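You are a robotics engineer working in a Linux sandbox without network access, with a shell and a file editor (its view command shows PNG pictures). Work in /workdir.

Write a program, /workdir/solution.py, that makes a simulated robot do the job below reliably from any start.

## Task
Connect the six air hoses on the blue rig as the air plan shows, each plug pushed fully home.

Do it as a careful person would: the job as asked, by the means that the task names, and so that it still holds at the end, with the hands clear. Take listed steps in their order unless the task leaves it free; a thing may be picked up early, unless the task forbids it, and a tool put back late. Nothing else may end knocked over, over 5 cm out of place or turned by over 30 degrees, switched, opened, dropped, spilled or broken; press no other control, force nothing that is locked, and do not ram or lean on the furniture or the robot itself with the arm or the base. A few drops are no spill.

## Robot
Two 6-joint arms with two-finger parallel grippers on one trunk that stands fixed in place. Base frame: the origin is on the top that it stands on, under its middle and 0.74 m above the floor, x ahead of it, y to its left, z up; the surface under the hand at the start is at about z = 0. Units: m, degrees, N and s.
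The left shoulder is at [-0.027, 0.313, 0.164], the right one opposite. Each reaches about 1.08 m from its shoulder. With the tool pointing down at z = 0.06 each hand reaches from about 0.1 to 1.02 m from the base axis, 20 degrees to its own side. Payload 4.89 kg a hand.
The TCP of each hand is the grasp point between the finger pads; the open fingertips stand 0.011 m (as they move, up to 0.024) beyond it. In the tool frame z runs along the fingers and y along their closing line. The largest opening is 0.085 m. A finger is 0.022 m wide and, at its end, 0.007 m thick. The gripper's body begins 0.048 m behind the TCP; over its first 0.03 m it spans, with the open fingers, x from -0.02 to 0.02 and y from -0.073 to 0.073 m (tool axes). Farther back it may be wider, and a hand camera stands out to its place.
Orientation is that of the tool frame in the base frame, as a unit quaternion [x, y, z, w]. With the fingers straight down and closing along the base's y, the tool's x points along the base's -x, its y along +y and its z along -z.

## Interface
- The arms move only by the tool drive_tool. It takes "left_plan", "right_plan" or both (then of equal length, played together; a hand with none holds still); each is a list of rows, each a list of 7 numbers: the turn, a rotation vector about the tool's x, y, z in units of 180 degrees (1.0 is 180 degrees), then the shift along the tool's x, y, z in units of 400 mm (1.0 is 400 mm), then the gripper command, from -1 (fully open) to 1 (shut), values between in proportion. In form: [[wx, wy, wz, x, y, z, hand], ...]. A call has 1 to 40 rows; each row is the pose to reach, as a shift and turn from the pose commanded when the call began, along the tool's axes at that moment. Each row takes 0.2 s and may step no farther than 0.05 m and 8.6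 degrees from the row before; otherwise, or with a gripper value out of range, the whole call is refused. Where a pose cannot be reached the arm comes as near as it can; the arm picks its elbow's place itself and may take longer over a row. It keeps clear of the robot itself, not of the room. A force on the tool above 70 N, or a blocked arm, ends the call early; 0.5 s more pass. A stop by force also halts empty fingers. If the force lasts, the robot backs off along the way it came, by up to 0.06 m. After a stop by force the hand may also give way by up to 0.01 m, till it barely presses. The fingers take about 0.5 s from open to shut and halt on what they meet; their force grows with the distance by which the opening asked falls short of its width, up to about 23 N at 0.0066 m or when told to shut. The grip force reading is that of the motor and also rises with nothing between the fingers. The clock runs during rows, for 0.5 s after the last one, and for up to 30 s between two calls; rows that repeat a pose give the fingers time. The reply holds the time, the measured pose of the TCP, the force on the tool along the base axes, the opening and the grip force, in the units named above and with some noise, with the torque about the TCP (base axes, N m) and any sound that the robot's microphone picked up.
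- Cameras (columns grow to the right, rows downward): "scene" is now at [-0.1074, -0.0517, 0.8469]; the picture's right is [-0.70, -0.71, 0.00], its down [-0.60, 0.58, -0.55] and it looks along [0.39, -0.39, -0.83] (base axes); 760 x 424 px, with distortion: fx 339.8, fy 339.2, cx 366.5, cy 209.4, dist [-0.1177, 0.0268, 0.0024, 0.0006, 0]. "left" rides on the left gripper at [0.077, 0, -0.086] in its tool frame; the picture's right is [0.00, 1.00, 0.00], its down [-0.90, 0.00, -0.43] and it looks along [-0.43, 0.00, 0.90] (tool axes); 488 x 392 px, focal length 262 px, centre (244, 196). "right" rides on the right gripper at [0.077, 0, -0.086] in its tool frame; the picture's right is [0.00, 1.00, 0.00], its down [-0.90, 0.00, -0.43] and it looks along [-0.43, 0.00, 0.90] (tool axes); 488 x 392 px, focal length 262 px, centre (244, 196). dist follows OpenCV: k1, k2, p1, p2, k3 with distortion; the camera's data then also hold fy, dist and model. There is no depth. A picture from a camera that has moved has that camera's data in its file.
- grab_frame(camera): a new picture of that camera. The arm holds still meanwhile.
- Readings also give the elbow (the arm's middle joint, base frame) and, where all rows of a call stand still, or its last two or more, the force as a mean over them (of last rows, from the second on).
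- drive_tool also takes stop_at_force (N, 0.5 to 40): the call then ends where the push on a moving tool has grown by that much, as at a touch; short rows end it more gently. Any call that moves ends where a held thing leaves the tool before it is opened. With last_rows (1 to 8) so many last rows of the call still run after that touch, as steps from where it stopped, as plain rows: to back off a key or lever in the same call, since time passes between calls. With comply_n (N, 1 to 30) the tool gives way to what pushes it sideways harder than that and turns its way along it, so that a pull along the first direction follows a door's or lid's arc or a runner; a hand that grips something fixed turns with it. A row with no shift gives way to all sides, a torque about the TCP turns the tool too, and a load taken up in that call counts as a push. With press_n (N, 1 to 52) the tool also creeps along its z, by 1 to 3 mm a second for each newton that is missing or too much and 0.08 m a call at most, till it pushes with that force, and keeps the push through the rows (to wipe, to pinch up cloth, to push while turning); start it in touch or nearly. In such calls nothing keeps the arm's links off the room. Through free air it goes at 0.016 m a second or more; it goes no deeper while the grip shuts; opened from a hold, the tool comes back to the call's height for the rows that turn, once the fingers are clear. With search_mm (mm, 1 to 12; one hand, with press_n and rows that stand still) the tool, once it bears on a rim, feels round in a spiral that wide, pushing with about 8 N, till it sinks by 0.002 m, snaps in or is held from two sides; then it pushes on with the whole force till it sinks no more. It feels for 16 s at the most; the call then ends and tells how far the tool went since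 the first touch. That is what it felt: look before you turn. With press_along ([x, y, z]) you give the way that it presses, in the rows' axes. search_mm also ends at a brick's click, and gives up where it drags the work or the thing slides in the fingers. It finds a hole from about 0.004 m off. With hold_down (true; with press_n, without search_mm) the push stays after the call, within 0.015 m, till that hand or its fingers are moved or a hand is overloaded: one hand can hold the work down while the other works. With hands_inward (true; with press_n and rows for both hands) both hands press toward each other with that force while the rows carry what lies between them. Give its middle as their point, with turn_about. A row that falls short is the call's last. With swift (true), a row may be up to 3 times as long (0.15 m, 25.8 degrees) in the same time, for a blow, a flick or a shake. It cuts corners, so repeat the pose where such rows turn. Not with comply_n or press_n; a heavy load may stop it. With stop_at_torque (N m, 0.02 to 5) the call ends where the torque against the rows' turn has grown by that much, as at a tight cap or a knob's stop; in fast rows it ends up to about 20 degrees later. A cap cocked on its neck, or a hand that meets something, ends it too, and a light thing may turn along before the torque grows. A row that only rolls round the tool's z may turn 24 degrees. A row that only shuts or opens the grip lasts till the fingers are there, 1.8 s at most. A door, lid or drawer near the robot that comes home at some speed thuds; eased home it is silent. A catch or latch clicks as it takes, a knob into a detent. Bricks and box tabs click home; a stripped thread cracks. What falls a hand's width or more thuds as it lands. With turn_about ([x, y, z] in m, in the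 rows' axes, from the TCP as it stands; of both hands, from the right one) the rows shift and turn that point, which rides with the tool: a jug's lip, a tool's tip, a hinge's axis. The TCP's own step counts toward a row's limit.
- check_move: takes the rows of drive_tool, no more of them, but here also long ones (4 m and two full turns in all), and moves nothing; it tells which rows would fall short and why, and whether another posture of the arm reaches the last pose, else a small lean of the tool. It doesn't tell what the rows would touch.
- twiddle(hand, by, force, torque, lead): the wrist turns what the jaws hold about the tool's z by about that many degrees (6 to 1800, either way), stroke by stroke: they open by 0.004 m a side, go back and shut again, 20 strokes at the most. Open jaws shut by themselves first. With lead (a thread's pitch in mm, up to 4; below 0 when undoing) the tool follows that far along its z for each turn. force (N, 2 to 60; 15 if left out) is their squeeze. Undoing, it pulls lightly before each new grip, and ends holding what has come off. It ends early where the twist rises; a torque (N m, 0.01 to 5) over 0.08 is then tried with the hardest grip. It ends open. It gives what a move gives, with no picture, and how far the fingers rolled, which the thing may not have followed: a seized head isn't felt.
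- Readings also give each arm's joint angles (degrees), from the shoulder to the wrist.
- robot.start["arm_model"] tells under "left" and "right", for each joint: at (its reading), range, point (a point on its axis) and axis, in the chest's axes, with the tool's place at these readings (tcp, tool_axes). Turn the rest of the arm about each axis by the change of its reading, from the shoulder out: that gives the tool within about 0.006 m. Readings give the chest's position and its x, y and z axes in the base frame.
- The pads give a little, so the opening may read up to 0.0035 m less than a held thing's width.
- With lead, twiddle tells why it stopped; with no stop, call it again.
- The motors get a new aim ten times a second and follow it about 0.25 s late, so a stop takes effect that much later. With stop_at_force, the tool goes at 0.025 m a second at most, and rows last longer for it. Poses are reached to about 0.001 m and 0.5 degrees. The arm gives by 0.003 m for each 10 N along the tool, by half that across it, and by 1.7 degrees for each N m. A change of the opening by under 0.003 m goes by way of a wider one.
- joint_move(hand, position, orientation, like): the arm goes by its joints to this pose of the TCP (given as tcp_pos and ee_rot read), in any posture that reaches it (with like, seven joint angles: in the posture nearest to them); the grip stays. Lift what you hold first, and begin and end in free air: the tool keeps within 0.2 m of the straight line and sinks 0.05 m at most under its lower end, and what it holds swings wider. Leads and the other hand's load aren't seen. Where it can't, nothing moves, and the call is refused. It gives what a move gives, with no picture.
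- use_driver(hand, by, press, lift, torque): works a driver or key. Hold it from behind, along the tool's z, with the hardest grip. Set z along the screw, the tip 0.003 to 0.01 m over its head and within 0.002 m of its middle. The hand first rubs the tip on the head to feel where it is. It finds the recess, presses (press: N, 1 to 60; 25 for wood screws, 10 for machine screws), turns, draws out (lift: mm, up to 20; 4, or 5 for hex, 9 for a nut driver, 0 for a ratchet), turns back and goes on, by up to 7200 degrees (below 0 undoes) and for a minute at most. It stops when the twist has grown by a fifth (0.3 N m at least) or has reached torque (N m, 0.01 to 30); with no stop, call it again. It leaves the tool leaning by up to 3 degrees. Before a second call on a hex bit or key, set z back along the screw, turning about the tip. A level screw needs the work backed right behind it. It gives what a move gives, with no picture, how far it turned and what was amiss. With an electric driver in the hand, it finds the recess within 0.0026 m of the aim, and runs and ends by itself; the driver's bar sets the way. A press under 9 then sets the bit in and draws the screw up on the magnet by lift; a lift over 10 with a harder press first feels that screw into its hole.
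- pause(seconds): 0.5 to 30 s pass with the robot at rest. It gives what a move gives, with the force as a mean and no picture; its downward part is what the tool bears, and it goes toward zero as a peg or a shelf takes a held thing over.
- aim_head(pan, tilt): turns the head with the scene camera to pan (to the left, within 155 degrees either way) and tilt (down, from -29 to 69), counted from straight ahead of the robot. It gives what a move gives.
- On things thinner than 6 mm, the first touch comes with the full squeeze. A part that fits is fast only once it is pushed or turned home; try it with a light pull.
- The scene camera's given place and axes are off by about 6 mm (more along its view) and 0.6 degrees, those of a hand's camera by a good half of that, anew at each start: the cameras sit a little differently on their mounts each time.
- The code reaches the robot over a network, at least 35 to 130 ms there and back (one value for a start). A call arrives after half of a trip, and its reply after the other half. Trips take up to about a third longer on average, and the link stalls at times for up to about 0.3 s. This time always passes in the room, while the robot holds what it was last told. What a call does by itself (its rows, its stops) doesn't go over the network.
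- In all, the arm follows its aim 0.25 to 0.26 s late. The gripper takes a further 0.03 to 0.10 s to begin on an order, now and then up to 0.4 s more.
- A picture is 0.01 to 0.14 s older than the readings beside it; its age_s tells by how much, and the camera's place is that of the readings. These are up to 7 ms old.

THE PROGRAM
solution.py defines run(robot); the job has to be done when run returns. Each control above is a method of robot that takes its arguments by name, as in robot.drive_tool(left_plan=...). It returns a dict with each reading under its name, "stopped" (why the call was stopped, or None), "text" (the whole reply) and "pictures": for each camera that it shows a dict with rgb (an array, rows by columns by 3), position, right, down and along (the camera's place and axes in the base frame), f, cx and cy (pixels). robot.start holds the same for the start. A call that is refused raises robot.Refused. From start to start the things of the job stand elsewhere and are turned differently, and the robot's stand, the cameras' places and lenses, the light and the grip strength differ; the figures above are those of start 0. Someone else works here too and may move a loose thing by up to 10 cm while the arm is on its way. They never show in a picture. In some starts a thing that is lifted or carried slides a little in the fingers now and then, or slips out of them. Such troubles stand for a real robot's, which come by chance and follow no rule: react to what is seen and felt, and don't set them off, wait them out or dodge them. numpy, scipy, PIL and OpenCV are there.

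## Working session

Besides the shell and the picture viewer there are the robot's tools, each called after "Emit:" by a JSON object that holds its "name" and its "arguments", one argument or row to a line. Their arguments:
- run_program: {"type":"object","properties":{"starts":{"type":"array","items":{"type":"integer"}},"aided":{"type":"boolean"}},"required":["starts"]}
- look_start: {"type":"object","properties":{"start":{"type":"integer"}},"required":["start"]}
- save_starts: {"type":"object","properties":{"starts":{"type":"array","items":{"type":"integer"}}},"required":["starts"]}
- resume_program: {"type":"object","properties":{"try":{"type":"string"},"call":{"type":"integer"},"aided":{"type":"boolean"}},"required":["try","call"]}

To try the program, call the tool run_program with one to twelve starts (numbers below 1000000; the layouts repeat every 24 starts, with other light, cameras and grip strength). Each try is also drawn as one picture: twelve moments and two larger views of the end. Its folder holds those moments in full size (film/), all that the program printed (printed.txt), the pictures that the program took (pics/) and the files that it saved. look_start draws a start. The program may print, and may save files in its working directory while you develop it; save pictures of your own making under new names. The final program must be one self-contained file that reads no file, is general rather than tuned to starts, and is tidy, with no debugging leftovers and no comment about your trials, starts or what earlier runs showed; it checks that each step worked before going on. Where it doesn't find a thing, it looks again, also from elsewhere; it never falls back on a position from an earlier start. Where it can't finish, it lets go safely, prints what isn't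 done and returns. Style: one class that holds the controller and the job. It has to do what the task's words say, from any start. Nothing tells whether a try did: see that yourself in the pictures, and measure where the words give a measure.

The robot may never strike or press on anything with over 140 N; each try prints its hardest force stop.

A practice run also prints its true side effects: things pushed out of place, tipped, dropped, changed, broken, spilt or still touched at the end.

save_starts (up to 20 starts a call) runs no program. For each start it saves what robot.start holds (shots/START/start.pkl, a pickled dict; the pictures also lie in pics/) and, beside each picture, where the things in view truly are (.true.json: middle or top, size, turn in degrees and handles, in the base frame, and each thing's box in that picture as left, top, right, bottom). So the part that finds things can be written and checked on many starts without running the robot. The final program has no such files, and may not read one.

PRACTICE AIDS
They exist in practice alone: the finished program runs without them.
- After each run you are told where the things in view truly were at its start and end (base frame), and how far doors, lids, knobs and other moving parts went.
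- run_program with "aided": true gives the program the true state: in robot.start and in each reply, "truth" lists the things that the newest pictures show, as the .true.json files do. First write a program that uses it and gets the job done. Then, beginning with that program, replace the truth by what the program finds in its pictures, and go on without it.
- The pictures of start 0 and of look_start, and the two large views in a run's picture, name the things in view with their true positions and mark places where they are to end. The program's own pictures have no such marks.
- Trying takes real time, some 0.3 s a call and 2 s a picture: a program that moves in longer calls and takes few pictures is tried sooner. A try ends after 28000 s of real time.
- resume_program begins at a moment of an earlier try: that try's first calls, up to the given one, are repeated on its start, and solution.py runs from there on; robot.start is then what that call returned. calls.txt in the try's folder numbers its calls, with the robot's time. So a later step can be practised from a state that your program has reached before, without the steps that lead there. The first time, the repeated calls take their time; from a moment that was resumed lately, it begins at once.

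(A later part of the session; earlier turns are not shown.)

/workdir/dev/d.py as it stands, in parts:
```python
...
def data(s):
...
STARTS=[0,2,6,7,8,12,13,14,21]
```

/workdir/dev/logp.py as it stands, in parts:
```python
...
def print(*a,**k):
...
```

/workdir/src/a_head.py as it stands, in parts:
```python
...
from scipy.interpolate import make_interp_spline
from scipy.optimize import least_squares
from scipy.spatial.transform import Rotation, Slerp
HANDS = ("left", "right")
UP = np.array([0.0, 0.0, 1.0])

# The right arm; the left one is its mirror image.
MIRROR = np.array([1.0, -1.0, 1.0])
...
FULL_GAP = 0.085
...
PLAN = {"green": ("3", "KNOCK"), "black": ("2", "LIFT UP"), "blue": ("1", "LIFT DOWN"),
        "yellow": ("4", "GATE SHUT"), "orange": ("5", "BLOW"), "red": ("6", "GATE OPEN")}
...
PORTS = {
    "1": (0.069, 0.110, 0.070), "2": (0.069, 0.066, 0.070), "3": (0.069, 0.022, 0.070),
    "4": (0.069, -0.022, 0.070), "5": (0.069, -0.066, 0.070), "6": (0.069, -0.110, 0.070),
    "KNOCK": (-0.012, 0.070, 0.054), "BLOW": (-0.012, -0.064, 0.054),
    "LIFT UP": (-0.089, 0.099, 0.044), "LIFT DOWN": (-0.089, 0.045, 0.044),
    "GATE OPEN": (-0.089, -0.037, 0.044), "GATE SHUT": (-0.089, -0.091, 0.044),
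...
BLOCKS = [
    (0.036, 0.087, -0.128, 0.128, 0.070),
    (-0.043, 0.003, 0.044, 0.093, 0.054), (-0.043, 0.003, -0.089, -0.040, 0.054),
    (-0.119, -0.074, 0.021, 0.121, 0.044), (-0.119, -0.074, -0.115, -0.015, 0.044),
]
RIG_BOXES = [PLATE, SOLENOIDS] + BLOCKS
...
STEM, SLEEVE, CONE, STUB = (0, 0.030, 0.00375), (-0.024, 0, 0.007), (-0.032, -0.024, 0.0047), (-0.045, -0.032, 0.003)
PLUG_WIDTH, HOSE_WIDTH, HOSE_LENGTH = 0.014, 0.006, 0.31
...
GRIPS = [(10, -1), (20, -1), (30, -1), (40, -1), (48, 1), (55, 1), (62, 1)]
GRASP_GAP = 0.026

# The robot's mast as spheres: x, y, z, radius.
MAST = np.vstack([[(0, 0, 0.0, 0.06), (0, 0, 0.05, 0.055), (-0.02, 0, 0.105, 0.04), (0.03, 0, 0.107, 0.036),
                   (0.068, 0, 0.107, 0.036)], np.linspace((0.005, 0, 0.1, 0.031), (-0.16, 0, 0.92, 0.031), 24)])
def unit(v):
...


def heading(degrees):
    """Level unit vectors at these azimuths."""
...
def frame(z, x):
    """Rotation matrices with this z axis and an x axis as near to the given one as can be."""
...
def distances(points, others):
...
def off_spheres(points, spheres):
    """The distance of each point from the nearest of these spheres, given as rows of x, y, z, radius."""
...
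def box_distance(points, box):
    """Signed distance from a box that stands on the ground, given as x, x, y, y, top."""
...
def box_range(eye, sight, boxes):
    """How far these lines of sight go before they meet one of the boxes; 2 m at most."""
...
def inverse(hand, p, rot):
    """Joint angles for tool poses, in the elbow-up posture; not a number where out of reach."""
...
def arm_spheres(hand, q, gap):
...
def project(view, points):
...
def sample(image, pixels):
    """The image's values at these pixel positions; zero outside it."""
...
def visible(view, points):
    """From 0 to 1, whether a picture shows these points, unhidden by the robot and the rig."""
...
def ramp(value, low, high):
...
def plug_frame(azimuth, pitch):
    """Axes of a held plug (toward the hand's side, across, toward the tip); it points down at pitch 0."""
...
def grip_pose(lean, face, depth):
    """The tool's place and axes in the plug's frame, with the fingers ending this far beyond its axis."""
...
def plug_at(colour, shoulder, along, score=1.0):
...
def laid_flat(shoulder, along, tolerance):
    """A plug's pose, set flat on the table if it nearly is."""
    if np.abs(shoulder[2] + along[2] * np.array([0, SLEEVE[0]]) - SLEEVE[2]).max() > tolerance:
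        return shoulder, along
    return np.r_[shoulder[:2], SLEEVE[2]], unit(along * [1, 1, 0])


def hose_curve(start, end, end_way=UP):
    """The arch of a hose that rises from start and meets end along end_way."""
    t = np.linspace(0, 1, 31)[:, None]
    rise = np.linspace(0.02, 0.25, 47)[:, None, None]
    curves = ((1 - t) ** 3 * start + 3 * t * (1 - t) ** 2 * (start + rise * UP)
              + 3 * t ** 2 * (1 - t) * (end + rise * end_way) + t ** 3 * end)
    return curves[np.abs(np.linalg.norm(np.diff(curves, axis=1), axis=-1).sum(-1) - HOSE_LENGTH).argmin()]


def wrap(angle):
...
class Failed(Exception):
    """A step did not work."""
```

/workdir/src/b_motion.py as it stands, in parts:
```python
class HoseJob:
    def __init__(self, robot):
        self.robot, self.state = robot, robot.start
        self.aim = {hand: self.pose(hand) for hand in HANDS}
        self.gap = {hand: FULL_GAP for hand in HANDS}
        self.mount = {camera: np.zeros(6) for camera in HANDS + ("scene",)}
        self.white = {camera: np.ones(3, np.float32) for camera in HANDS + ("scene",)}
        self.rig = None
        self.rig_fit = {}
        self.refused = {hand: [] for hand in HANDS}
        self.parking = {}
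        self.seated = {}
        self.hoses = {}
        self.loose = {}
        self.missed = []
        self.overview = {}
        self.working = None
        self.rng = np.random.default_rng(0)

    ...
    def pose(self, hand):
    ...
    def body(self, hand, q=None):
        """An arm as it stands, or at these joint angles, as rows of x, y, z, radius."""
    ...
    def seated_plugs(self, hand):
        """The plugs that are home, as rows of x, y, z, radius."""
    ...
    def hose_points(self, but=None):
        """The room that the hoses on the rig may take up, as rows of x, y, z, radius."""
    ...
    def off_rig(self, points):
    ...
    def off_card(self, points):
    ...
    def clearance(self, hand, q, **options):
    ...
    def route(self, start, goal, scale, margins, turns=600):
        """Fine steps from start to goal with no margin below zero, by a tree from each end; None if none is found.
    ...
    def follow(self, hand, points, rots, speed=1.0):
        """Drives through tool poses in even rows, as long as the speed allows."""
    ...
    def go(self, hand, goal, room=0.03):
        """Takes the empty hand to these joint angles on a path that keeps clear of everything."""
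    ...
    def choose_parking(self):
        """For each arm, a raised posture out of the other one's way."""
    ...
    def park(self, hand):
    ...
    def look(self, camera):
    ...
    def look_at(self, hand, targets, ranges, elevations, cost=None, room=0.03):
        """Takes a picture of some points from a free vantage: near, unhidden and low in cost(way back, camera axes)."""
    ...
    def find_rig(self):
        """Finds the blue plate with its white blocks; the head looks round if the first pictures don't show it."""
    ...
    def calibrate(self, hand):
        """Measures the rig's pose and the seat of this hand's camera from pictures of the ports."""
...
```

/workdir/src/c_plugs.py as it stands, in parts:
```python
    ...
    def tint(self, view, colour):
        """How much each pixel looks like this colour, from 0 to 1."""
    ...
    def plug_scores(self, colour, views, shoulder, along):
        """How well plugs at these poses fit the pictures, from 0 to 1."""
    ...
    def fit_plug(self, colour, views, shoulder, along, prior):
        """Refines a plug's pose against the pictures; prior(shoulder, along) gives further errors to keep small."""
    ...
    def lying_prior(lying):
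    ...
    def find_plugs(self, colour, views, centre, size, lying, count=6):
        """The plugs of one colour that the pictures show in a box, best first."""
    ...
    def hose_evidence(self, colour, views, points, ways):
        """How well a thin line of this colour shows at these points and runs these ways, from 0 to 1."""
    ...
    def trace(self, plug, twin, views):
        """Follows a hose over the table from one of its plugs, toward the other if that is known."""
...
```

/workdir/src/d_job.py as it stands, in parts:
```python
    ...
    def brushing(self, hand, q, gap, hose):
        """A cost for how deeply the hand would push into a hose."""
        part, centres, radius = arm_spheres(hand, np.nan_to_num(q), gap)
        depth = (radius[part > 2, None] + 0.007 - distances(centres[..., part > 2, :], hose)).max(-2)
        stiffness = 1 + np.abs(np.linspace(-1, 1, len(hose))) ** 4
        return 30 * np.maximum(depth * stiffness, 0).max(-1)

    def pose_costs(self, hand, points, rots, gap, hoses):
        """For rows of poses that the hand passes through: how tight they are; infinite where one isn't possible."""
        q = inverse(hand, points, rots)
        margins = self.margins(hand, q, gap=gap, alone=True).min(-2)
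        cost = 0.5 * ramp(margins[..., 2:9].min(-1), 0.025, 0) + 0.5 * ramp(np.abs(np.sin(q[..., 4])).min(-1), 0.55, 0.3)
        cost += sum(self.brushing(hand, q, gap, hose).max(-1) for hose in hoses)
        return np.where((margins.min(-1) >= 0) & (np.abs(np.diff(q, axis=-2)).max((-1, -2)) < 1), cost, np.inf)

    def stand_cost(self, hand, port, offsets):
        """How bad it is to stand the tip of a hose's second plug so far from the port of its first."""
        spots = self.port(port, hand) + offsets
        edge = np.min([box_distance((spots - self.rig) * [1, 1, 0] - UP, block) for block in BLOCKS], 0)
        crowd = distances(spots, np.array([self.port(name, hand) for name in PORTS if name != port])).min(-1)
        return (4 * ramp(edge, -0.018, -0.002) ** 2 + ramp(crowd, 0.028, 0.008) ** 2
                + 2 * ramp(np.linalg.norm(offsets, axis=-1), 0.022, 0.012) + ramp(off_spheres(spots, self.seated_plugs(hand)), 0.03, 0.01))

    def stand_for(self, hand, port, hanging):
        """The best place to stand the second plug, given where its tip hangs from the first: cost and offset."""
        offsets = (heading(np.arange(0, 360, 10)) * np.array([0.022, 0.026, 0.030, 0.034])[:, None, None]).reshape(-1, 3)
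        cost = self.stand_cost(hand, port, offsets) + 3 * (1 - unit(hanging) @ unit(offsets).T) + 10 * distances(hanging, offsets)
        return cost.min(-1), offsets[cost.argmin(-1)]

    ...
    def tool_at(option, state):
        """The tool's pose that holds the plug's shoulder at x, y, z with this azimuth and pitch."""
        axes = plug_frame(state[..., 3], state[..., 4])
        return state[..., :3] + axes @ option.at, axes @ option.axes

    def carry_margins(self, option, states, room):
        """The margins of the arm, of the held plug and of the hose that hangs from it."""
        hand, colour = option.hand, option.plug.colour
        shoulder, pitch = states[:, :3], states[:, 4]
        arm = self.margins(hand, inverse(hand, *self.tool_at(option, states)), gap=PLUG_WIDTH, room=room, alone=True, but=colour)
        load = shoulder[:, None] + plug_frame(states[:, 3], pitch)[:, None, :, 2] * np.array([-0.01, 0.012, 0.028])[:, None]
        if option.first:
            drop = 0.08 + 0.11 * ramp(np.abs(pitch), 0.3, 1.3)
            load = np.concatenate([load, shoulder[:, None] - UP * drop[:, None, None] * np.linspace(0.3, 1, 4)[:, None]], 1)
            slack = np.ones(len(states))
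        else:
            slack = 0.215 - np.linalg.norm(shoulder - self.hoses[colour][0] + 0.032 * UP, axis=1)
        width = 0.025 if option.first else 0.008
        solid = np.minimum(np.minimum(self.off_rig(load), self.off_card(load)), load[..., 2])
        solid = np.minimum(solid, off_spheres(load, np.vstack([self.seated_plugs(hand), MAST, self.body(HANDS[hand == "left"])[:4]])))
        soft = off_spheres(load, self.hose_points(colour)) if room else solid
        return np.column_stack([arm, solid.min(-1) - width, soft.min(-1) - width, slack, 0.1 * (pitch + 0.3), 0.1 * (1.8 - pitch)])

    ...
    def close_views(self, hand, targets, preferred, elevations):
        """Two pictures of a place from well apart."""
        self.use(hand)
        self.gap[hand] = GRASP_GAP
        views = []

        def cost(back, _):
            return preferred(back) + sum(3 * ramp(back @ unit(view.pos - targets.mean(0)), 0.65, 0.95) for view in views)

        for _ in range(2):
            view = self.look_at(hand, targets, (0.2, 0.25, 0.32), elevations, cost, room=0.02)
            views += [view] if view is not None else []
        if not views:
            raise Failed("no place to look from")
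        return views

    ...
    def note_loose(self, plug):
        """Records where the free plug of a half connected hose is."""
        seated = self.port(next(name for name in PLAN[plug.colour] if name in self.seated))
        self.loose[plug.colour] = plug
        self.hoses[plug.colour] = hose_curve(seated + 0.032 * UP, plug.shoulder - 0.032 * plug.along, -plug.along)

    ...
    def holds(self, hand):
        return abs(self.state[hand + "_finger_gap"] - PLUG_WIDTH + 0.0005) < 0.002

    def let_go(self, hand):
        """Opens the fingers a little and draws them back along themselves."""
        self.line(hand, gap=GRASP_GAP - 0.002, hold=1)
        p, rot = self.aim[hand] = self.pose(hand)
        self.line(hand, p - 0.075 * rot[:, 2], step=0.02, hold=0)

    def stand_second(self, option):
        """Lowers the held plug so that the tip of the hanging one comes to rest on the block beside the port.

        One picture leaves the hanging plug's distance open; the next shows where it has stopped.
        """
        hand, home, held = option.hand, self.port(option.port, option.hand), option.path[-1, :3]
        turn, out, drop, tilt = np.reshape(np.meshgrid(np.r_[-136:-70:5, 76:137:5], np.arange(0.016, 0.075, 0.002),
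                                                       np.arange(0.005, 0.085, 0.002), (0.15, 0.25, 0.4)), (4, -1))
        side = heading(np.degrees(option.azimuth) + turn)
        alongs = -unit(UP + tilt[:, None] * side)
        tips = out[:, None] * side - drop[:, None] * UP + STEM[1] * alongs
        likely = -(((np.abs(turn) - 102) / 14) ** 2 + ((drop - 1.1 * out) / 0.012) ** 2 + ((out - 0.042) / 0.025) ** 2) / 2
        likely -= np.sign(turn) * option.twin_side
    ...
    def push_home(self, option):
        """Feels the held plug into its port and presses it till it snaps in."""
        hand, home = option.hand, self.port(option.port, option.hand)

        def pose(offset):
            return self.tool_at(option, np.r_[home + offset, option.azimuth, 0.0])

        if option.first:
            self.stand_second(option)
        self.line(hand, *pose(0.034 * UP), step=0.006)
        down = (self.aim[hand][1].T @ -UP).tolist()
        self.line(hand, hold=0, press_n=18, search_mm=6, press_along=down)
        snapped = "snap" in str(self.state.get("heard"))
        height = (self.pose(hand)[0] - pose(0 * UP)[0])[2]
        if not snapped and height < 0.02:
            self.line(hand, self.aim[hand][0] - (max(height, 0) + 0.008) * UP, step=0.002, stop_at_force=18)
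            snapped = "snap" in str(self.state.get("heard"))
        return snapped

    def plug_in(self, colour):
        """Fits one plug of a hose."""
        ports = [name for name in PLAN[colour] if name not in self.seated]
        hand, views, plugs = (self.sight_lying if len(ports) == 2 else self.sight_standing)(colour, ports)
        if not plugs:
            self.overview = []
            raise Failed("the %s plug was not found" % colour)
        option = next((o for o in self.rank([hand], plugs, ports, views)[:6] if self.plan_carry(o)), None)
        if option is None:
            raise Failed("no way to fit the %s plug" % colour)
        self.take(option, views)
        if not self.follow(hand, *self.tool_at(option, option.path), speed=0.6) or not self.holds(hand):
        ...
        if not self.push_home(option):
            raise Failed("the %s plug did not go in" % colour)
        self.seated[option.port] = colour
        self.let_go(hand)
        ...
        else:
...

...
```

View /workdir/tmp/m.png

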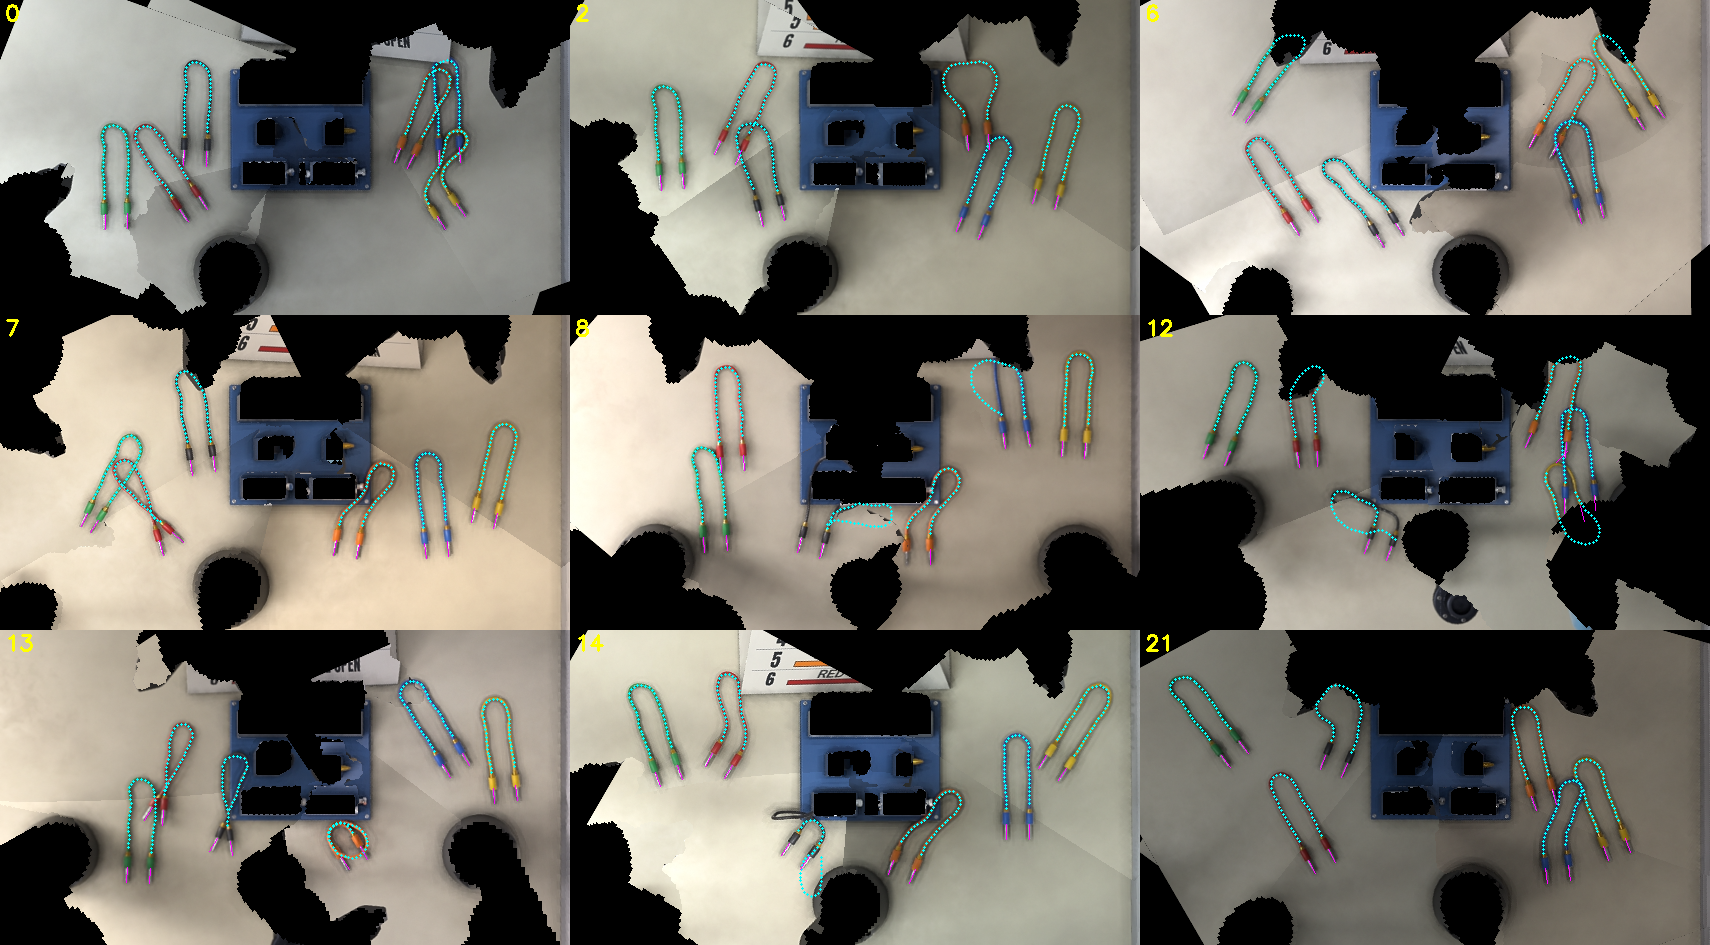

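```bash
cd /workdir; cp src/d_job.py dev/d_job_old.py; cat > src/d_plan.py <<'E'

    # ------------------------------------------------------------------ choosing a grasp

    def brushing(self, hand, q, gap, hose):
        """A cost for how deeply the hand would push into a hose."""
        part, centres, radius = arm_spheres(hand, np.nan_to_num(q), gap)
        depth = (radius[part > 2, None] + 0.007 - distances(centres[..., part > 2, :], hose)).max(-2)
        stiffness = 1 + np.abs(np.linspace(-1, 1, len(hose))) ** 4
        return 30 * np.maximum(depth * stiffness, 0).max(-1)

    def pose_costs(self, hand, points, rots, hoses=()):
        """For rows of poses that the hand passes through: how tight they are; infinite where one isn't possible."""
        q = inverse(hand, points, rots)
        margins = self.margins(hand, q, gap=GRASP_GAP, alone=True).min(-2)
        cost = 0.5 * ramp(margins[..., 2:9].min(-1), 0.025, 0) + 0.5 * ramp(np.abs(np.sin(q[..., 4])).min(-1), 0.55, 0.3)
        cost += sum(self.brushing(hand, q, GRASP_GAP, hose).max(-1) for hose in hoses)
        return np.where((margins.min(-1) >= 0) & (np.abs(np.diff(q, axis=-2)).max((-1, -2)) < 1), cost, np.inf)

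    def grasp_costs(self, hand, shoulders, frames, at, axes, hoses=()):
        """The cost of going in to grip plugs that have these frames."""
        way_in = at - np.outer([0, 0.035, LEAD_IN], axes[:, 2])
        return self.pose_costs(hand, shoulders[..., None, :] + way_in @ np.swapaxes(frames, -1, -2),
                               (frames @ axes)[..., None, :, :], hoses)

    def stand_cost(self, hand, port, offsets):
        """How bad it is to stand the tip of a hose's second plug so far from the port of its first."""
        spots = self.port(port, hand) + offsets
        edge = np.min([box_distance((spots - self.rig) * LEVEL - UP, block) for block in BLOCKS], 0)
        crowd = distances(spots, np.array([self.port(name, hand) for name in PORTS if name != port])).min(-1)
        return (4 * ramp(edge, -0.018, -0.002) ** 2 + ramp(crowd, 0.028, 0.008) ** 2
                + 2 * ramp(np.linalg.norm(offsets, axis=-1), 0.022, 0.012)
                + ramp(off_spheres(spots, self.seated_plugs(hand)), 0.03, 0.01))

    def stand_for(self, hand, port, hanging):
        """The best place to stand the second plug, given where its tip hangs from the first: cost and offset."""
        offsets = (heading(np.arange(0, 360, 10)) * np.array([0.022, 0.026, 0.030, 0.034])[:, None, None]).reshape(-1, 3)
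        cost = self.stand_cost(hand, port, offsets) + 3 * (1 - unit(hanging) @ unit(offsets).T)
        cost = cost + 10 * distances(hanging, offsets)
        return cost.min(-1), offsets[cost.argmin(-1)]

    def fittings(self, hand, plug, port, twin_side=0):
        """Ways to take a plug and push it into a port; with no port, to take it by its hose and stand it up."""
        partner = next(name for name in PLAN[plug.colour] if name != port and (port or name in self.seated))
        first, base = partner not in self.seated, self.port(partner, hand)
        if port:
            home = self.port(port, hand)
        else:
            home = base + self.stand_for(hand, partner, (plug.middle - base)[None] * LEVEL)[1][0] + (STEM[1] - 0.002) * UP
        others = [hose for colour, hose in self.hoses.items() if colour != plug.colour]
        before = others + ([] if first else [self.hoses[plug.colour]] * 3)
        after = others + ([] if first else [hose_curve(base, home)])
        frames = frame(plug.along, UP + [1e-3, 0, 0]) @ frame(UP, heading(np.arange(0, 360, 15)))
        azimuths = np.radians(np.arange(0, 360, 10))
        upright, stands = plug_frame(azimuths, 0.0), np.zeros((len(azimuths), 3))
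        if first:
            extra, stands = self.stand_for(hand, port, 0.03 * heading(np.degrees(azimuths) - twin_side * 100))
            extra += 0.3 * (1 - unit(stands) @ unit((base - home) * LEVEL)) + 0.7 * PLAN[plug.colour].index(port)
        else:
            turn = wrap(azimuths - np.arctan2(frames[:, 1, 0], frames[:, 0, 0])[:, None])
            extra = 0.15 * turn ** 2 + 0.4 * np.abs(frames[:, 2, 0, None])
        found = []
        for lean, face in GRIPS:
            at, axes = grip_pose(lean, face, 0.011 if plug.middle[2] > 0.03 else 0.006)
            at = at + (0 if port else CONE[0] * UP)
            take = self.grasp_costs(hand, plug.shoulder, frames, at, axes, before)
            if np.isinf(take).all():
                continue
            way = at - np.array([LEAD_IN * axes[:, 2], 0.03 * axes[:, 2], 0.001 * UP, 0.04 * UP, (0.08 if port else 0.05) * UP])
            put = self.pose_costs(hand, home + way @ upright.transpose(0, 2, 1), (upright @ axes)[:, None], after)
            cost = take[:, None] + put + extra + 0.003 * abs(lean - 45)
            for i, k in zip(*np.unravel_index(np.argsort(cost, None)[:2], cost.shape)):
                if np.isfinite(cost[i, k]):
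                    above = np.r_[home + UP * (0.12 if first else 0.05 if port else 0.02), azimuths[k], 0.0]
                    found.append(SimpleNamespace(
                        cost=cost[i, k], hand=hand, plug=plug, frame=frames[i], at=at, axes=axes, first=first,
                        width=PLUG_WIDTH if port else HOSE_WIDTH, port=port, stand=stands[k], twin_side=twin_side,
                        arrival=np.array([above] if port else [above, np.r_[home, azimuths[k], 0.0]])))
        return found

    def clutter(self, plug, views):
        """How much of other hoses and plugs shows where the fingers would come down."""
        axes = frame(plug.along, UP + [1e-3, 0, 0])
        beside = np.array([plug.shoulder + axes @ (-0.003, y, z) for y in (-0.02, -0.016, -0.012, 0.012, 0.016, 0.02)
                           for z in np.arange(-0.030, 0.001, 0.003)])
        shares = [np.max([sample(self.tint(view, colour), project(view, beside)) for colour in PLAN], 0).mean()
                  for view in views if visible(view, beside).mean() > 0.9]
        return min(shares, default=0.05)

    def ranked(self, options, views):
        """Options by their cost, with that of doubtful, crowded or formerly missed plugs and of a change of hands."""
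        crowding = {id(option.plug): option.plug for option in options if option.first}
        crowding = {key: self.clutter(plug, views) for key, plug in crowding.items()}
        for option in options:
            plug = option.plug
            misses = sum(np.linalg.norm(place - plug.middle) < 0.012 and way @ option.frame[:, 0] > 0.8
                         for place, way in self.missed)
            option.cost += 1 - plug.score + 8 * crowding.get(id(plug), 0) + 1.2 * misses + 0.15 * (option.hand != self.working)
        return sorted(options, key=lambda option: option.cost)

    def handy_places(self):
        """Poses of a plug on the table, as x, y and azimuth, that a hand can take even if they are a little off."""
        if self.places is None:
            grid = np.stack(np.meshgrid(np.arange(-0.30, 0.31, 0.035), np.arange(-0.49, 0.62, 0.035), np.arange(0, 360, 20),
                                        indexing="ij"), -1)
            shoulders, frames = self.rig + grid * LEVEL + SLEEVE[2] * UP, frame(heading(grid[..., 2]), UP)
            good = np.zeros(grid.shape[:-1], bool)
            for hand in self.rig_fit:
                near = np.linalg.norm(shoulders - self.body(hand)[0, :3], axis=-1) < 0.7
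                for grip in ((48, 1), (30, -1)):
                    rest = near & ~good
                    good[rest] = self.grasp_costs(hand, shoulders[rest], frames[rest], *grip_pose(*grip, 0.006)) < 0.45
            share = uniform_filter(good * 1.0, 3, mode=("constant", "constant", "wrap"))
            self.places = shoulders[good], grid[good][:, 2], share[good]
        return self.places

    def removals(self, hands, hose, views):
        """Ways to pick a hose up anywhere and lay it down on a free and handy part of the table."""
        colour, along = hose.plugs[0].colour, unit(sum(plug.along * plug.score for plug in hose.plugs) * LEVEL)
        origin = np.mean([plug.shoulder for plug in hose.plugs], 0) * LEVEL
        places, azimuths, share = self.handy_places()
        outline = np.array([(x, y, 0) for x in np.arange(-0.19, 0.04, 0.025) for y in (-0.028, 0.028)])
        outline = places[:, None] + outline @ frame(UP, heading(azimuths)).transpose(0, 2, 1)
        fixed = np.vstack([MAST[:2]] + [self.body(hand)[:1] * [1, 1, 0, 1.5] for hand in HANDS])
        taken = np.reshape([(*point, 0.005) for name, other in self.lying.items() if name != colour
                            for point in other.outline], (-1, 4))
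        x, y, _ = np.moveaxis(outline - self.rig, -1, 0)
        free = np.min([self.off_rig(outline * LEVEL), self.off_card(outline), off_spheres(outline, fixed),
                       off_spheres(outline, taken), 0.36 - np.abs(x), y + 0.51], (0, 2))
        turns = wrap(np.radians(azimuths) - np.arctan2(along[1], along[0]))
        costs = 4 * (1 - share) + 2 * ramp(free, 0.045, 0) + np.linalg.norm(places - origin, axis=1) + 0.1 * np.abs(turns)
        costs += sum(np.linalg.norm(places - place, axis=1) < 0.06 for place in self.laid)
        best = [k for k in np.argsort(costs) if free[k] > 0.005][:150]

        holds = [(plug, PLUG_WIDTH, 0.006) for plug in hose.plugs]
        holds += [(plug_at(colour, point * LEVEL + 0.003 * UP + 0.012 * way * sign, way * sign, 0.8 * seen), HOSE_WIDTH, 0.0022)
                  for point, way, seen in zip(hose.line[2:-2:2], hose.ways[2:-2:2], hose.seen[2:-2:2])
                  for sign in (1, -1) if seen > 0.55]
        found = []
        for hand in hands:
            for plug, width, depth in holds:
                held = frame(plug.along, UP)
                for grip in ((0, 1), (0, -1), (25, 1), (25, -1), (48, 1)):
                    at, axes = grip_pose(*grip, depth)
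                    cost = float(self.grasp_costs(hand, plug.shoulder, held, at, axes, self.hoses.values()))
                    if np.isfinite(cost):
                        found.append(SimpleNamespace(cost=cost, hand=hand, plug=plug, frame=held, at=at, axes=axes, first=True,
                                                     width=width, port=None))
        spin, arc = frame(UP, heading(np.degrees(turns[best]))), np.linspace(np.pi / 2, 0, 7)[:, None]
        options = []
        for option in self.ranked(found, views)[:12] if best else []:
            plug = option.plug
            end = places[best] * LEVEL + spin @ (plug.shoulder * LEVEL - origin) + (option.width / 2 + 0.002) * UP
            trail = spin @ ((origin - 0.06 * along - plug.shoulder) * LEVEL)
            states = np.zeros((len(best), len(arc), 5))
            states[..., :3] = end[:, None] + 1.6 * (1 - np.cos(arc)) * trail[:, None] + 0.2 * np.sin(arc) * UP
            states[..., 3], states[..., 4] = (np.arctan2(plug.along[1], plug.along[0]) + turns[best])[:, None], np.pi / 2
            total = costs[best] + self.pose_costs(option.hand, *self.tool_at(option, states), self.hoses.values())
            if np.isfinite(total.min()):
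                option.cost, option.arrival, option.place = option.cost + total.min(), states[total.argmin()], places[best][total.argmin()]
                options.append(option)
        return sorted(options, key=lambda option: option.cost)

    def choose(self, hands, colour, views):
        """The best way to go on with a hose: fit a plug, or else bring the hose to where one can be fitted."""
        ports = [name for name in PLAN[colour] if name not in self.seated]
        plugs = self.lying[colour].plugs if len(ports) == 2 else [self.loose[colour]]
        options = []
        for plug in plugs:
            side = np.sign(sum(other.middle - plug.middle for other in plugs) @ np.cross(plug.along, UP)) or 1
            options += [option for hand in hands for port in ports for option in self.fittings(hand, plug, port, side)]
        options = self.ranked(options, views)[:8]
        easy = next((option for option in options if option.cost < 3 and self.plan_carry(option)), None)
        if easy:
            return easy
        if len(ports) == 2:
            detours = self.removals(hands, self.lying[colour], views)
        else:
            detours = self.ranked([option for hand in hands for option in self.fittings(hand, plugs[0], None)], views)
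        for option in detours:
            option.cost += (-1 if len(ports) == 2 else 2) + self.detours[colour]
        rest = sorted([option for option in options if option.cost >= 3] + detours[:8], key=lambda option: option.cost)
        return next((option for option in rest if self.plan_carry(option)), None)

    # ------------------------------------------------------------------ carrying a plug

    @staticmethod
    def tool_at(option, state):
        """The tool's pose that holds the plug's shoulder at x, y, z with this azimuth and pitch."""
        axes = plug_frame(state[..., 3], state[..., 4])
        return state[..., :3] + axes @ option.at, axes @ option.axes

    def carry_margins(self, option, states, room):
        """The margins of the arm, of the held plug and of the hose that hangs from it."""
        hand, colour = option.hand, option.plug.colour
        shoulder, pitch = states[:, :3], states[:, 4]
        arm = self.margins(hand, inverse(hand, *self.tool_at(option, states)), gap=PLUG_WIDTH, room=room, alone=True, but=colour)
        load = shoulder[:, None] + plug_frame(states[:, 3], pitch)[:, None, :, 2] * np.array([-0.01, 0.012, 0.028])[:, None]
        if option.first:
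            drop = 0.08 + 0.11 * ramp(np.abs(pitch), 0.3, 1.3)
            load = np.concatenate([load, shoulder[:, None] - UP * drop[:, None, None] * np.linspace(0.3, 1, 4)[:, None]], 1)
            slack = np.ones(len(states))
        else:
            slack = 0.215 - np.linalg.norm(shoulder - self.hoses[colour][0] - CONE[0] * UP, axis=1)
        width = 0.025 if option.first else 0.008
        fixed = np.vstack([self.seated_plugs(hand), MAST, self.body(hand)[:4], self.body(HANDS[hand == "left"])[:4]])
        solid = np.min([self.off_rig(load), self.off_card(load), load[..., 2], off_spheres(load, fixed)], 0)
        soft = off_spheres(load, self.hose_points(colour)) if room else solid
        return np.column_stack([arm, solid.min(-1) - width, soft.min(-1) - width, slack, 0.1 * (pitch + 0.3), 0.1 * (1.8 - pitch)])

    def plan_carry(self, option):
        """Finds the way from the plug's place to where it is to go, and says whether there is one."""
        hand, plug = option.hand, option.plug
        level = unit(np.cross(UP, option.frame[:, 1]))
        start = np.r_[plug.shoulder + 0.008 * UP, np.arctan2(level[1], level[0]), np.arctan2(plug.along @ level, -plug.along[2])]
        outward = unit((plug.shoulder - self.body(hand)[0, :3]) * LEVEL)
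        if not option.first:
            clear = max(self.rig[2] + BLOCKS[0][4] + STEM[1] - plug.shoulder[2], 0)
            lifts = [(clear + 0.012, 0, 0), (clear + 0.03, 0, 0.5), (clear + 0.004, 0, 0), (0.01, 0, 0)]
        else:
            lifts = [(rise, out, 0.3 * rise * bool(option.port) / 0.2) for rise in (0.2, 0.12, 0.04) for out in (0, 0.07)]
        for rise, out, tipping in lifts:
            lift = np.linspace(start, start + np.r_[rise * UP + out * outward, 0, -tipping * start[4]], 20)
            q = inverse(hand, *self.tool_at(option, lift))
            if self.clearance(hand, q, gap=PLUG_WIDTH, alone=True).min() > -0.002 and np.abs(np.diff(q, axis=0)).max() < 0.5:
                break
        else:
            return False
        turn = wrap(option.arrival[0, 3] - start[3])
        for room in (0.012, 0.002, 0.0):
            for way in [turn] + [turn - np.copysign(2 * np.pi, turn)] * option.first:
                arrival = option.arrival + [0, 0, 0, start[3] + way - option.arrival[0, 3], 0]
                steps = self.route(lift[-1], arrival[0], np.array([3, 3, 3, 0.7, 0.7]),
                                   lambda states: self.carry_margins(option, states, room), 200)
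                if steps is not None:
                    option.path = np.vstack([lift, steps, arrival])
                    return True
        return False
E
cat > src/e_job.py <<'E'

    # ------------------------------------------------------------------ finding the hoses

    def use(self, hand, gap):
        """Gives this hand the room to work."""
        if self.working != hand:
            self.park(HANDS[hand == "left"])
            self.working = hand
        self.gap[hand] = gap

    def survey(self, side):
        """Takes pictures till the table on one side of the rig is covered."""
        x, y = np.mgrid[-0.36:0.18:0.03, -0.015:0.53:0.03]
        spots = self.rig + np.stack([x, side * y, 0 * x + SLEEVE[2]], -1).reshape(-1, 3)
        fixed = np.vstack([MAST[:2]] + [self.body(hand)[:1] * [1, 1, 0, 1.5] for hand in HANDS])
        spots = spots[np.min([self.off_rig(spots * LEVEL), self.off_card(spots), off_spheres(spots, fixed)], 0) > 0.01]
        near, seen, tried = distances(spots, spots) < 0.16, np.zeros(len(spots)), np.zeros(len(spots))
        self.overview[side] = []
        for _ in range(5):
            need = np.interp(seen, (0, 1, 1.6), (1, 0.25, 0)) * 0.5 ** tried
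            patch = near[np.argmax(near @ need)]
            if need[patch].sum() < 6:
                break
            targets = spots[patch & (need >= np.median(need[patch]))]
            reach = {hand: np.linalg.norm(self.body(hand)[0, :2] - targets.mean(0)[:2]) for hand in self.rig_fit}
            for hand in sorted(reach, key=lambda hand: abs(reach[hand] - 0.4) + 0.15 * (hand != self.working)):
                self.use(hand, FULL_GAP)
                view = self.look_at(hand, targets, (0.38, 0.46), (55, 70, 88), lambda back, _: -2 * back[:, 2], 0.05)
                if view is not None:
                    self.overview[side].append(view)
                    seen += visible(view, spots) * ramp(np.linalg.norm(spots - view.pos, axis=1), 0.7, 0.55)
                    break
            tried += patch

    def find_hose(self, colour, views, centre, size):
        """Finds a hose that lies loose: its plugs, its line, and the other hoses that lie over it."""
        plugs = self.find_plugs(colour, views, centre * LEVEL + SLEEVE[2] * UP, (*size, 0), True)
        if not plugs or plugs[0].score < 0.6:
            raised = self.find_plugs(colour, views, centre * LEVEL + 0.055 * UP, (*np.minimum(size, 0.17), 0.045), False)
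            plugs = raised if raised and raised[0].score > 0.6 else plugs
        if not plugs or plugs[0].score < 0.4:
            self.lying.pop(colour, None)
            return False
        plugs = plugs[:1] + [plug for plug in plugs[1:] if np.linalg.norm(plug.middle - plugs[0].middle) < 0.25][:1]
        line = self.trace(plugs[0], plugs[1] if plugs[1:] and plugs[1].score > 0.5 else None, views)
        ways = unit(np.gradient(line, axis=0) * LEVEL)
        seen = self.hose_evidence(colour, views, line, ways)
        sure = np.minimum(maximum_filter1d(seen, 3, origin=1), maximum_filter1d(seen, 3, origin=-1)) > 0.45
        outline = [point + way * shift for point, way in zip(line[sure], ways[sure]) for shift in (-0.003, 0, 0.003)]
        outline = np.array(outline + [plug.shoulder + t * plug.along for plug in plugs if plug.score > 0.5 or plug is plugs[0]
                                      for t in np.r_[-0.021:-0.002:0.003, 0.004:0.03:0.003]])
        under = [other for other in PLAN if other != colour and not any(name in self.seated for name in PLAN[other])
                 and self.lies_over(other, colour, outline, views)]
        self.lying[colour] = SimpleNamespace(plugs=plugs, line=line, ways=ways, seen=minimum_filter1d(seen, 3),
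                                             outline=outline, under=under)
        return True

    def lies_over(self, other, colour, outline, views):
        """Whether the other hose hides a bit of this one, in the pictures that look at that bit from most nearly above."""
        weights = np.array([visible(view, outline) * unit(view.pos - outline)[:, 2] ** 8 for view in views])
        pixels = [project(view, outline) for view in views]
        lead = np.array([sample(self.tint(view, other), at) - sample(self.tint(view, colour), at) for view, at in zip(views, pixels)])
        return ((weights * lead).sum(0) / (weights.sum(0) + 0.02)).max() > 0.45

    def find_hoses(self):
        """Surveys the table and finds all hoses that still lie on it."""
        for side in (1, -1) if self.working == "left" else (-1, 1):
            self.survey(side)
        for colour in PLAN:
            if not any(name in self.seated for name in PLAN[colour]):
                self.find_hose(colour, self.overview[1] + self.overview[-1], self.rig + (-0.04, 0.04, 0), (0.36, 0.57))

    def close_views(self, hand, targets, preferred, elevations, views, count=2):
        """Adds pictures of a place, each from well apart of the others, till there are so many."""
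        self.use(hand, GRASP_GAP)

        def cost(back, _):
            return preferred(back) + sum(3 * ramp(back @ unit(view.pos - targets.mean(0)), 0.65, 0.95) for view in views)

        for _ in range(count - len(views)):
            view = self.look_at(hand, targets, (0.2, 0.25, 0.32), elevations, cost, room=0.02)
            views = views + [view] * (view is not None)
        if not views:
            raise Failed("no place to look from")
        return views

    def sight_lying(self, colour):
        """Picks the hand for a hose on the table and takes a close look with it."""
        if colour not in self.lying:
            self.find_hoses()
        if colour not in self.lying:
            raise Failed("the %s hose was not found" % colour)
        option = self.choose(self.rig_fit, colour, self.overview[1] + self.overview[-1])
        plugs = self.lying[colour].plugs
        hand, aim = (option.hand, option.plug) if option else (self.working, plugs[0])
        targets = np.array([aim.middle] + [plug.middle for plug in plugs] + [self.lying[colour].outline.mean(0)])
        views = self.close_views(hand, targets, lambda back: 1.5 * np.abs(back @ aim.along) - back[:, 2], (45, 60, 75, 88), [])
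        if not self.find_hose(colour, views, plugs[0].middle, (0.15, 0.15)):
            raise Failed("the %s hose is not where it was" % colour)
        return hand, views

    def sight_loose(self, colour):
        """Picks the hand for the free end of a hose whose other plug is home and takes a close look with it."""
        guess, (port,) = self.loose[colour], [name for name in PLAN[colour] if name not in self.seated]
        base = self.hoses[colour][0] + CONE[0] * UP
        options = self.ranked([option for hand in self.rig_fit for option in self.fittings(hand, guess, port)], [])
        hand = options[0].hand if options else self.working
        pair = unit((guess.middle - base) * LEVEL)
        targets = guess.shoulder + np.outer([0, -0.015, -0.03], guess.along)

        def sideways(back):
            return 2 * ramp(np.abs(back @ pair), 0.55, 0.9) + back[:, 2]

        if guess.score > 0:
            views = [self.look(hand)] if hand == self.working else []
            views = [view for view in views if visible(view, targets).min() > 0.9]
            views = self.close_views(hand, targets, sideways, (20, 32, 45, 60), views)
            plugs = self.find_plugs(colour, views, guess.middle, (0.035, 0.035, 0.035), False, 3)
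            if plugs and plugs[0].score > 0.65:
                self.note_loose(plugs[0])
                return hand, views
        targets = np.array([base, base * LEVEL + 0.05 * pair + 0.05 * UP])
        views = self.close_views(hand, targets, lambda back: ramp(back @ pair, 0.3, -0.5), (35, 50, 65), [], 3)
        for size in (0.08, 0.2):
            plugs = self.find_plugs(colour, views, base * LEVEL + 0.075 * UP, (size, size, 0.069), False, 5)
            if plugs and plugs[0].score > 0.55:
                self.note_loose(plugs[0])
                return hand, views
        guess.score = 0
        raise Failed("the free %s plug was not found" % colour)

    def note_loose(self, plug):
        """Records where the free plug of a half connected hose is."""
        base = self.port(next(name for name in PLAN[plug.colour] if name in self.seated))
        self.loose[plug.colour] = plug
        self.hoses[plug.colour] = hose_curve(base, plug.shoulder, unit(UP - plug.along))

    # ------------------------------------------------------------------ handling a plug

    def sight_again(self, option, views):
        """The pose of what is to be gripped, from one more picture taken just before it."""
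        plug, view = option.plug, self.look(option.hand)
        if option.first and option.width == HOSE_WIDTH:
            shifts = np.arange(-0.008, 0.0081, 0.001)[:, None] * option.frame[:, 1]
            points = plug.middle + shifts[:, None] + np.outer([-0.008, 0, 0.008], plug.along)
            scores = self.hose_evidence(plug.colour, [view], points, plug.along).mean(-1)
            shoulder, along, score = plug.shoulder + shifts[scores.argmax()], plug.along, scores.max()
        else:
            prior = self.lying_prior(plug.middle[2] < 0.01)
            shoulder, along = self.fit_plug(plug.colour, views + [view], plug.shoulder, plug.along, prior)
            score = self.plug_scores(plug.colour, [view], shoulder[None], along[None])[0]
            shoulder, along = laid_flat(shoulder, along, 0.0015)
        if score < 0.25:
            raise Failed("the %s hose is no longer there" % plug.colour)
        return shoulder, along

    def take(self, option, views):
        hand = option.hand
        rot = option.frame @ option.axes
        self.go(hand, inverse(hand, option.plug.shoulder + option.frame @ option.at - LEAD_IN * rot[:, 2], rot), room=0.02)
        shoulder, along = self.sight_again(option, views)
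        axes = frame(along, option.frame[:, 0])
        goal, rot = shoulder + axes @ option.at, axes @ option.axes
        self.line(hand, goal - 0.03 * rot[:, 2], rot, hold=0)
        if not self.line(hand, goal, step=0.005, hold=2, stop_at_force=8):
            self.line(hand, self.aim[hand][0] - 0.001 * rot[:, 2])
        p, rot = self.pose(hand)
        if np.linalg.norm(p - goal) < 0.004:
            self.line(hand, gap=0.0, hold=1)
        if not self.holds(option):
            raise Failed("the %s hose was missed" % option.plug.colour)
        flat = [1, 0, 1]
        option.at, option.axes = (p - shoulder) @ axes * flat, frame(rot[:, 2] @ axes * flat, rot[:, 0] @ axes * flat)

    def holds(self, option):
        return -0.0035 < self.state[option.hand + "_finger_gap"] - option.width < 0.0015

    def carry(self, option, states, speed=0.6):
        if not self.follow(option.hand, *self.tool_at(option, np.array(states)), speed) or not self.holds(option):
            raise Failed("the %s hose was %s on the way" % (option.plug.colour, "held up" if self.holds(option) else "lost"))

    def let_go(self, hand):
        """Opens the fingers a little and draws them back along themselves."""
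        self.line(hand, gap=GRASP_GAP - 0.002, hold=1)
        p, rot = self.aim[hand] = self.pose(hand)
        way = p - np.arange(0.005, LEAD_IN + 0.001, 0.01)[:, None] * rot[:, 2]
        free = self.clearance(hand, inverse(hand, way, rot[None])) > -0.004
        self.line(hand, way[max(np.argmin(np.append(free, False)) - 1, 0)], step=0.02, hold=0)

    def stand_second(self, option):
        """Lowers the held plug so that the tip of the hanging one comes to rest on the block beside the port.

        One picture leaves the hanging plug's distance open; the next shows where it has stopped.
        """
        hand, home = option.hand, self.port(option.port, option.hand)
        held, azimuth = option.path[-1, :3], option.path[-1, 3]
        turn, out, drop, tilt = np.reshape(np.meshgrid(np.r_[-136:-70:5, 76:137:5], np.arange(0.016, 0.075, 0.002),
                                                       np.arange(0.005, 0.085, 0.002), (0.15, 0.25, 0.4)), (4, -1))
        side = heading(np.degrees(azimuth) + turn)
        alongs = -unit(UP + tilt[:, None] * side)
        tips = out[:, None] * side - drop[:, None] * UP + STEM[1] * alongs
        likely = -(((np.abs(turn) - 102) / 14) ** 2 + ((drop - 1.1 * out) / 0.012) ** 2 + ((out - 0.042) / 0.025) ** 2) / 2
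        likely -= np.sign(turn) * option.twin_side
        best = None
        for _ in range(4):
            ground = 0.5 - box_range((held + tips - self.rig) * LEVEL + 0.5 * UP, -UP + 0 * tips, RIG_BOXES)
            places = held + tips + np.maximum(ground - held[2] - tips[:, 2], 0)[:, None] * UP
            likely += 25 * self.plug_scores(option.plug.colour, [self.look(hand)], places - STEM[1] * alongs, alongs)
            keep = np.argsort(-likely)[:4000]
            keep = keep[np.sign(turn[keep]) == np.sign(turn[keep[0]])]
            turn, alongs, tips, likely = turn[keep], alongs[keep], tips[keep], likely[keep] - likely.max()
            tip = np.average(tips, 0, np.exp(likely))
            option.stand = (held + tip - home) * LEVEL
            if best is not None and self.stand_cost(hand, option.port, option.stand) < best + 0.35:
                return
            stand = self.stand_for(hand, option.port, tip[None] * LEVEL)[1][0]
            best, above = self.stand_cost(hand, option.port, stand), home + stand - tip
            top, low = max(held[2], above[2] + 0.015), max(above[2] - 0.025, home[2] + 0.036)
            states = np.array([(*place, azimuth, 0) for place in ((*held[:2], top), (*above[:2], top), (*above[:2], low))])
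            if self.clearance(hand, inverse(hand, *self.tool_at(option, states))).min() < -0.003:
                return
            self.carry(option, states, 0.15)
            held = states[-1, :3]

    def push_home(self, option):
        """Feels the held plug into its port and presses it till it snaps in."""
        hand, home, azimuth = option.hand, self.port(option.port, option.hand), option.path[-1, 3]
        for _ in range(3):
            self.carry(option, [np.r_[home + (STEM[1] + 0.004) * UP, azimuth, 0]], 0.15)
            self.line(hand, hold=0, press_n=18, search_mm=6, press_along=(self.aim[hand][1].T @ -UP).tolist())
            height = (self.pose(hand)[0] - self.tool_at(option, np.r_[home, azimuth, 0])[0])[2]
            if "snap" not in str(self.state.get("heard")) and height < 0.02:
                self.line(hand, self.aim[hand][0] - (max(height, 0) + 0.008) * UP, step=0.002, stop_at_force=18)
            if "snap" in str(self.state.get("heard")):
                return
            self.line(hand, self.aim[hand][0] + (STEM[1] + 0.006 - height) * UP, step=0.005)
        raise Failed("the %s plug did not go in" % option.plug.colour)

    def put_back(self, option):
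        """Carries what the hand holds back along the way it came."""
        points, rots = self.tool_at(option, option.path)
        p, rot = self.pose(option.hand)
        k = np.argmin(np.linalg.norm(points - p, axis=1) + 0.1 * Rotation.from_matrix(rot.T @ rots).magnitude())
        self.follow(option.hand, points[k::-1], rots[k::-1], 0.5)

    # ------------------------------------------------------------------ the job

    def work_on(self, colour):
        """One step with a hose: fits a plug, or brings the hose to where one can be fitted."""
        hand, views = (self.sight_loose if colour in self.loose else self.sight_lying)(colour)
        if colour != self.next_hose():
            return
        option = self.choose([hand], colour, views)
        if option is None:
            raise Failed("no way to take the %s hose" % colour)
        self.lying.pop(colour, None)
        try:
            self.take(option, views)
            self.carry(option, option.path)
            if option.port and option.first:
                self.stand_second(option)
            if option.port:
                self.push_home(option)
        except Failed:
            self.missed.append((option.plug.middle, option.frame[:, 0]))
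            if self.gap[hand] == 0 and self.holds(option):
                self.put_back(option)
            raise
        finally:
            self.let_go(hand)
        self.note(option)

    def note(self, option):
        """Records what a step has changed."""
        colour = option.plug.colour
        if option.port:
            self.seated[option.port] = colour
        else:
            self.detours[colour] += 1
        if option.port and option.first:
            along = -unit(UP + 0.35 * unit(option.stand))
            self.note_loose(plug_at(colour, self.port(option.port) + option.stand - STEM[1] * along, along))
        elif option.port:
            del self.loose[colour]
            self.hoses[colour] = hose_curve(*[self.port(name) for name in PLAN[colour]])
        elif option.first:
            self.laid.append(option.place)
        else:
            self.note_loose(plug_at(colour, option.path[-1, :3], -UP))

    def next_hose(self):
        """The hose to work on: a half connected one first, else one that no other lies over."""
        def rank(colour):
            covered = colour in self.lying and any(not self.connected(other) and other not in self.loose
                                                   for other in self.lying[colour].under)
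            return self.failures[colour] // 4 + covered - (colour in self.loose)

        return min((colour for colour in PLAN if not self.connected(colour) and self.failures[colour] < 12), key=rank, default=None)

    def connected(self, colour):
        return all(name in self.seated for name in PLAN[colour])

    def prepare(self):
        self.find_rig()
        self.choose_parking()
        for hand in HANDS[::-1]:
            self.use(hand, FULL_GAP)
            self.calibrate(hand)
        if not self.rig_fit:
            raise Failed("the ports were not found")
        self.find_hoses()

    def connect_all(self):
        for _ in range(80):
            colour = self.next_hose()
            if colour is None:
                return
            try:
                self.work_on(colour)
            except Failed as trouble:
                print("%s; trying again" % trouble)
                self.failures[colour] += 1
E
rm src/d_job.py
python3 - <<'E'
s=open('src/a_head.py').read()
s=s.replace("UP = np.array([0.0, 0.0, 1.0])\n","UP = np.array([0.0, 0.0, 1.0])\nLEVEL = np.array([1.0, 1.0, 0.0])\n")
s=s.replace("from scipy.optimize","from scipy.ndimage import maximum_filter1d, minimum_filter1d, uniform_filter\nfrom scipy.optimize")
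s=s.replace("GRASP_GAP = 0.026\n","GRASP_GAP = 0.026\nLEAD_IN = 0.075\n")
s=s.replace('''    """The arch of a hose that rises from start and meets end along end_way."""
''','''    """The arch of a hose between the shoulders of an upright plug and of one whose hose leaves along end_way."""
    start, end = start - CONE[0] * UP, end - CONE[0] * end_way
''')
s=s.replace("[1, 1, 0]","LEVEL")
open('src/a_head.py','w').write(s)
s=open('src/b_motion.py').read()
s=s.replace("        self.missed = []\n","        self.lying = {}\n        self.missed = []\n        self.laid = []\n        self.places = None\n        self.failures = dict.fromkeys(PLAN, 0)\n        self.detours = dict.fromkeys(PLAN, 0)\n")
s=s.replace("[1, 1, 0]","LEVEL")
open('src/b_motion.py','w').write(s)
E
cat > dev/q1.py <<'E'
exec(open('dev/d.py').read())
def show(o): 
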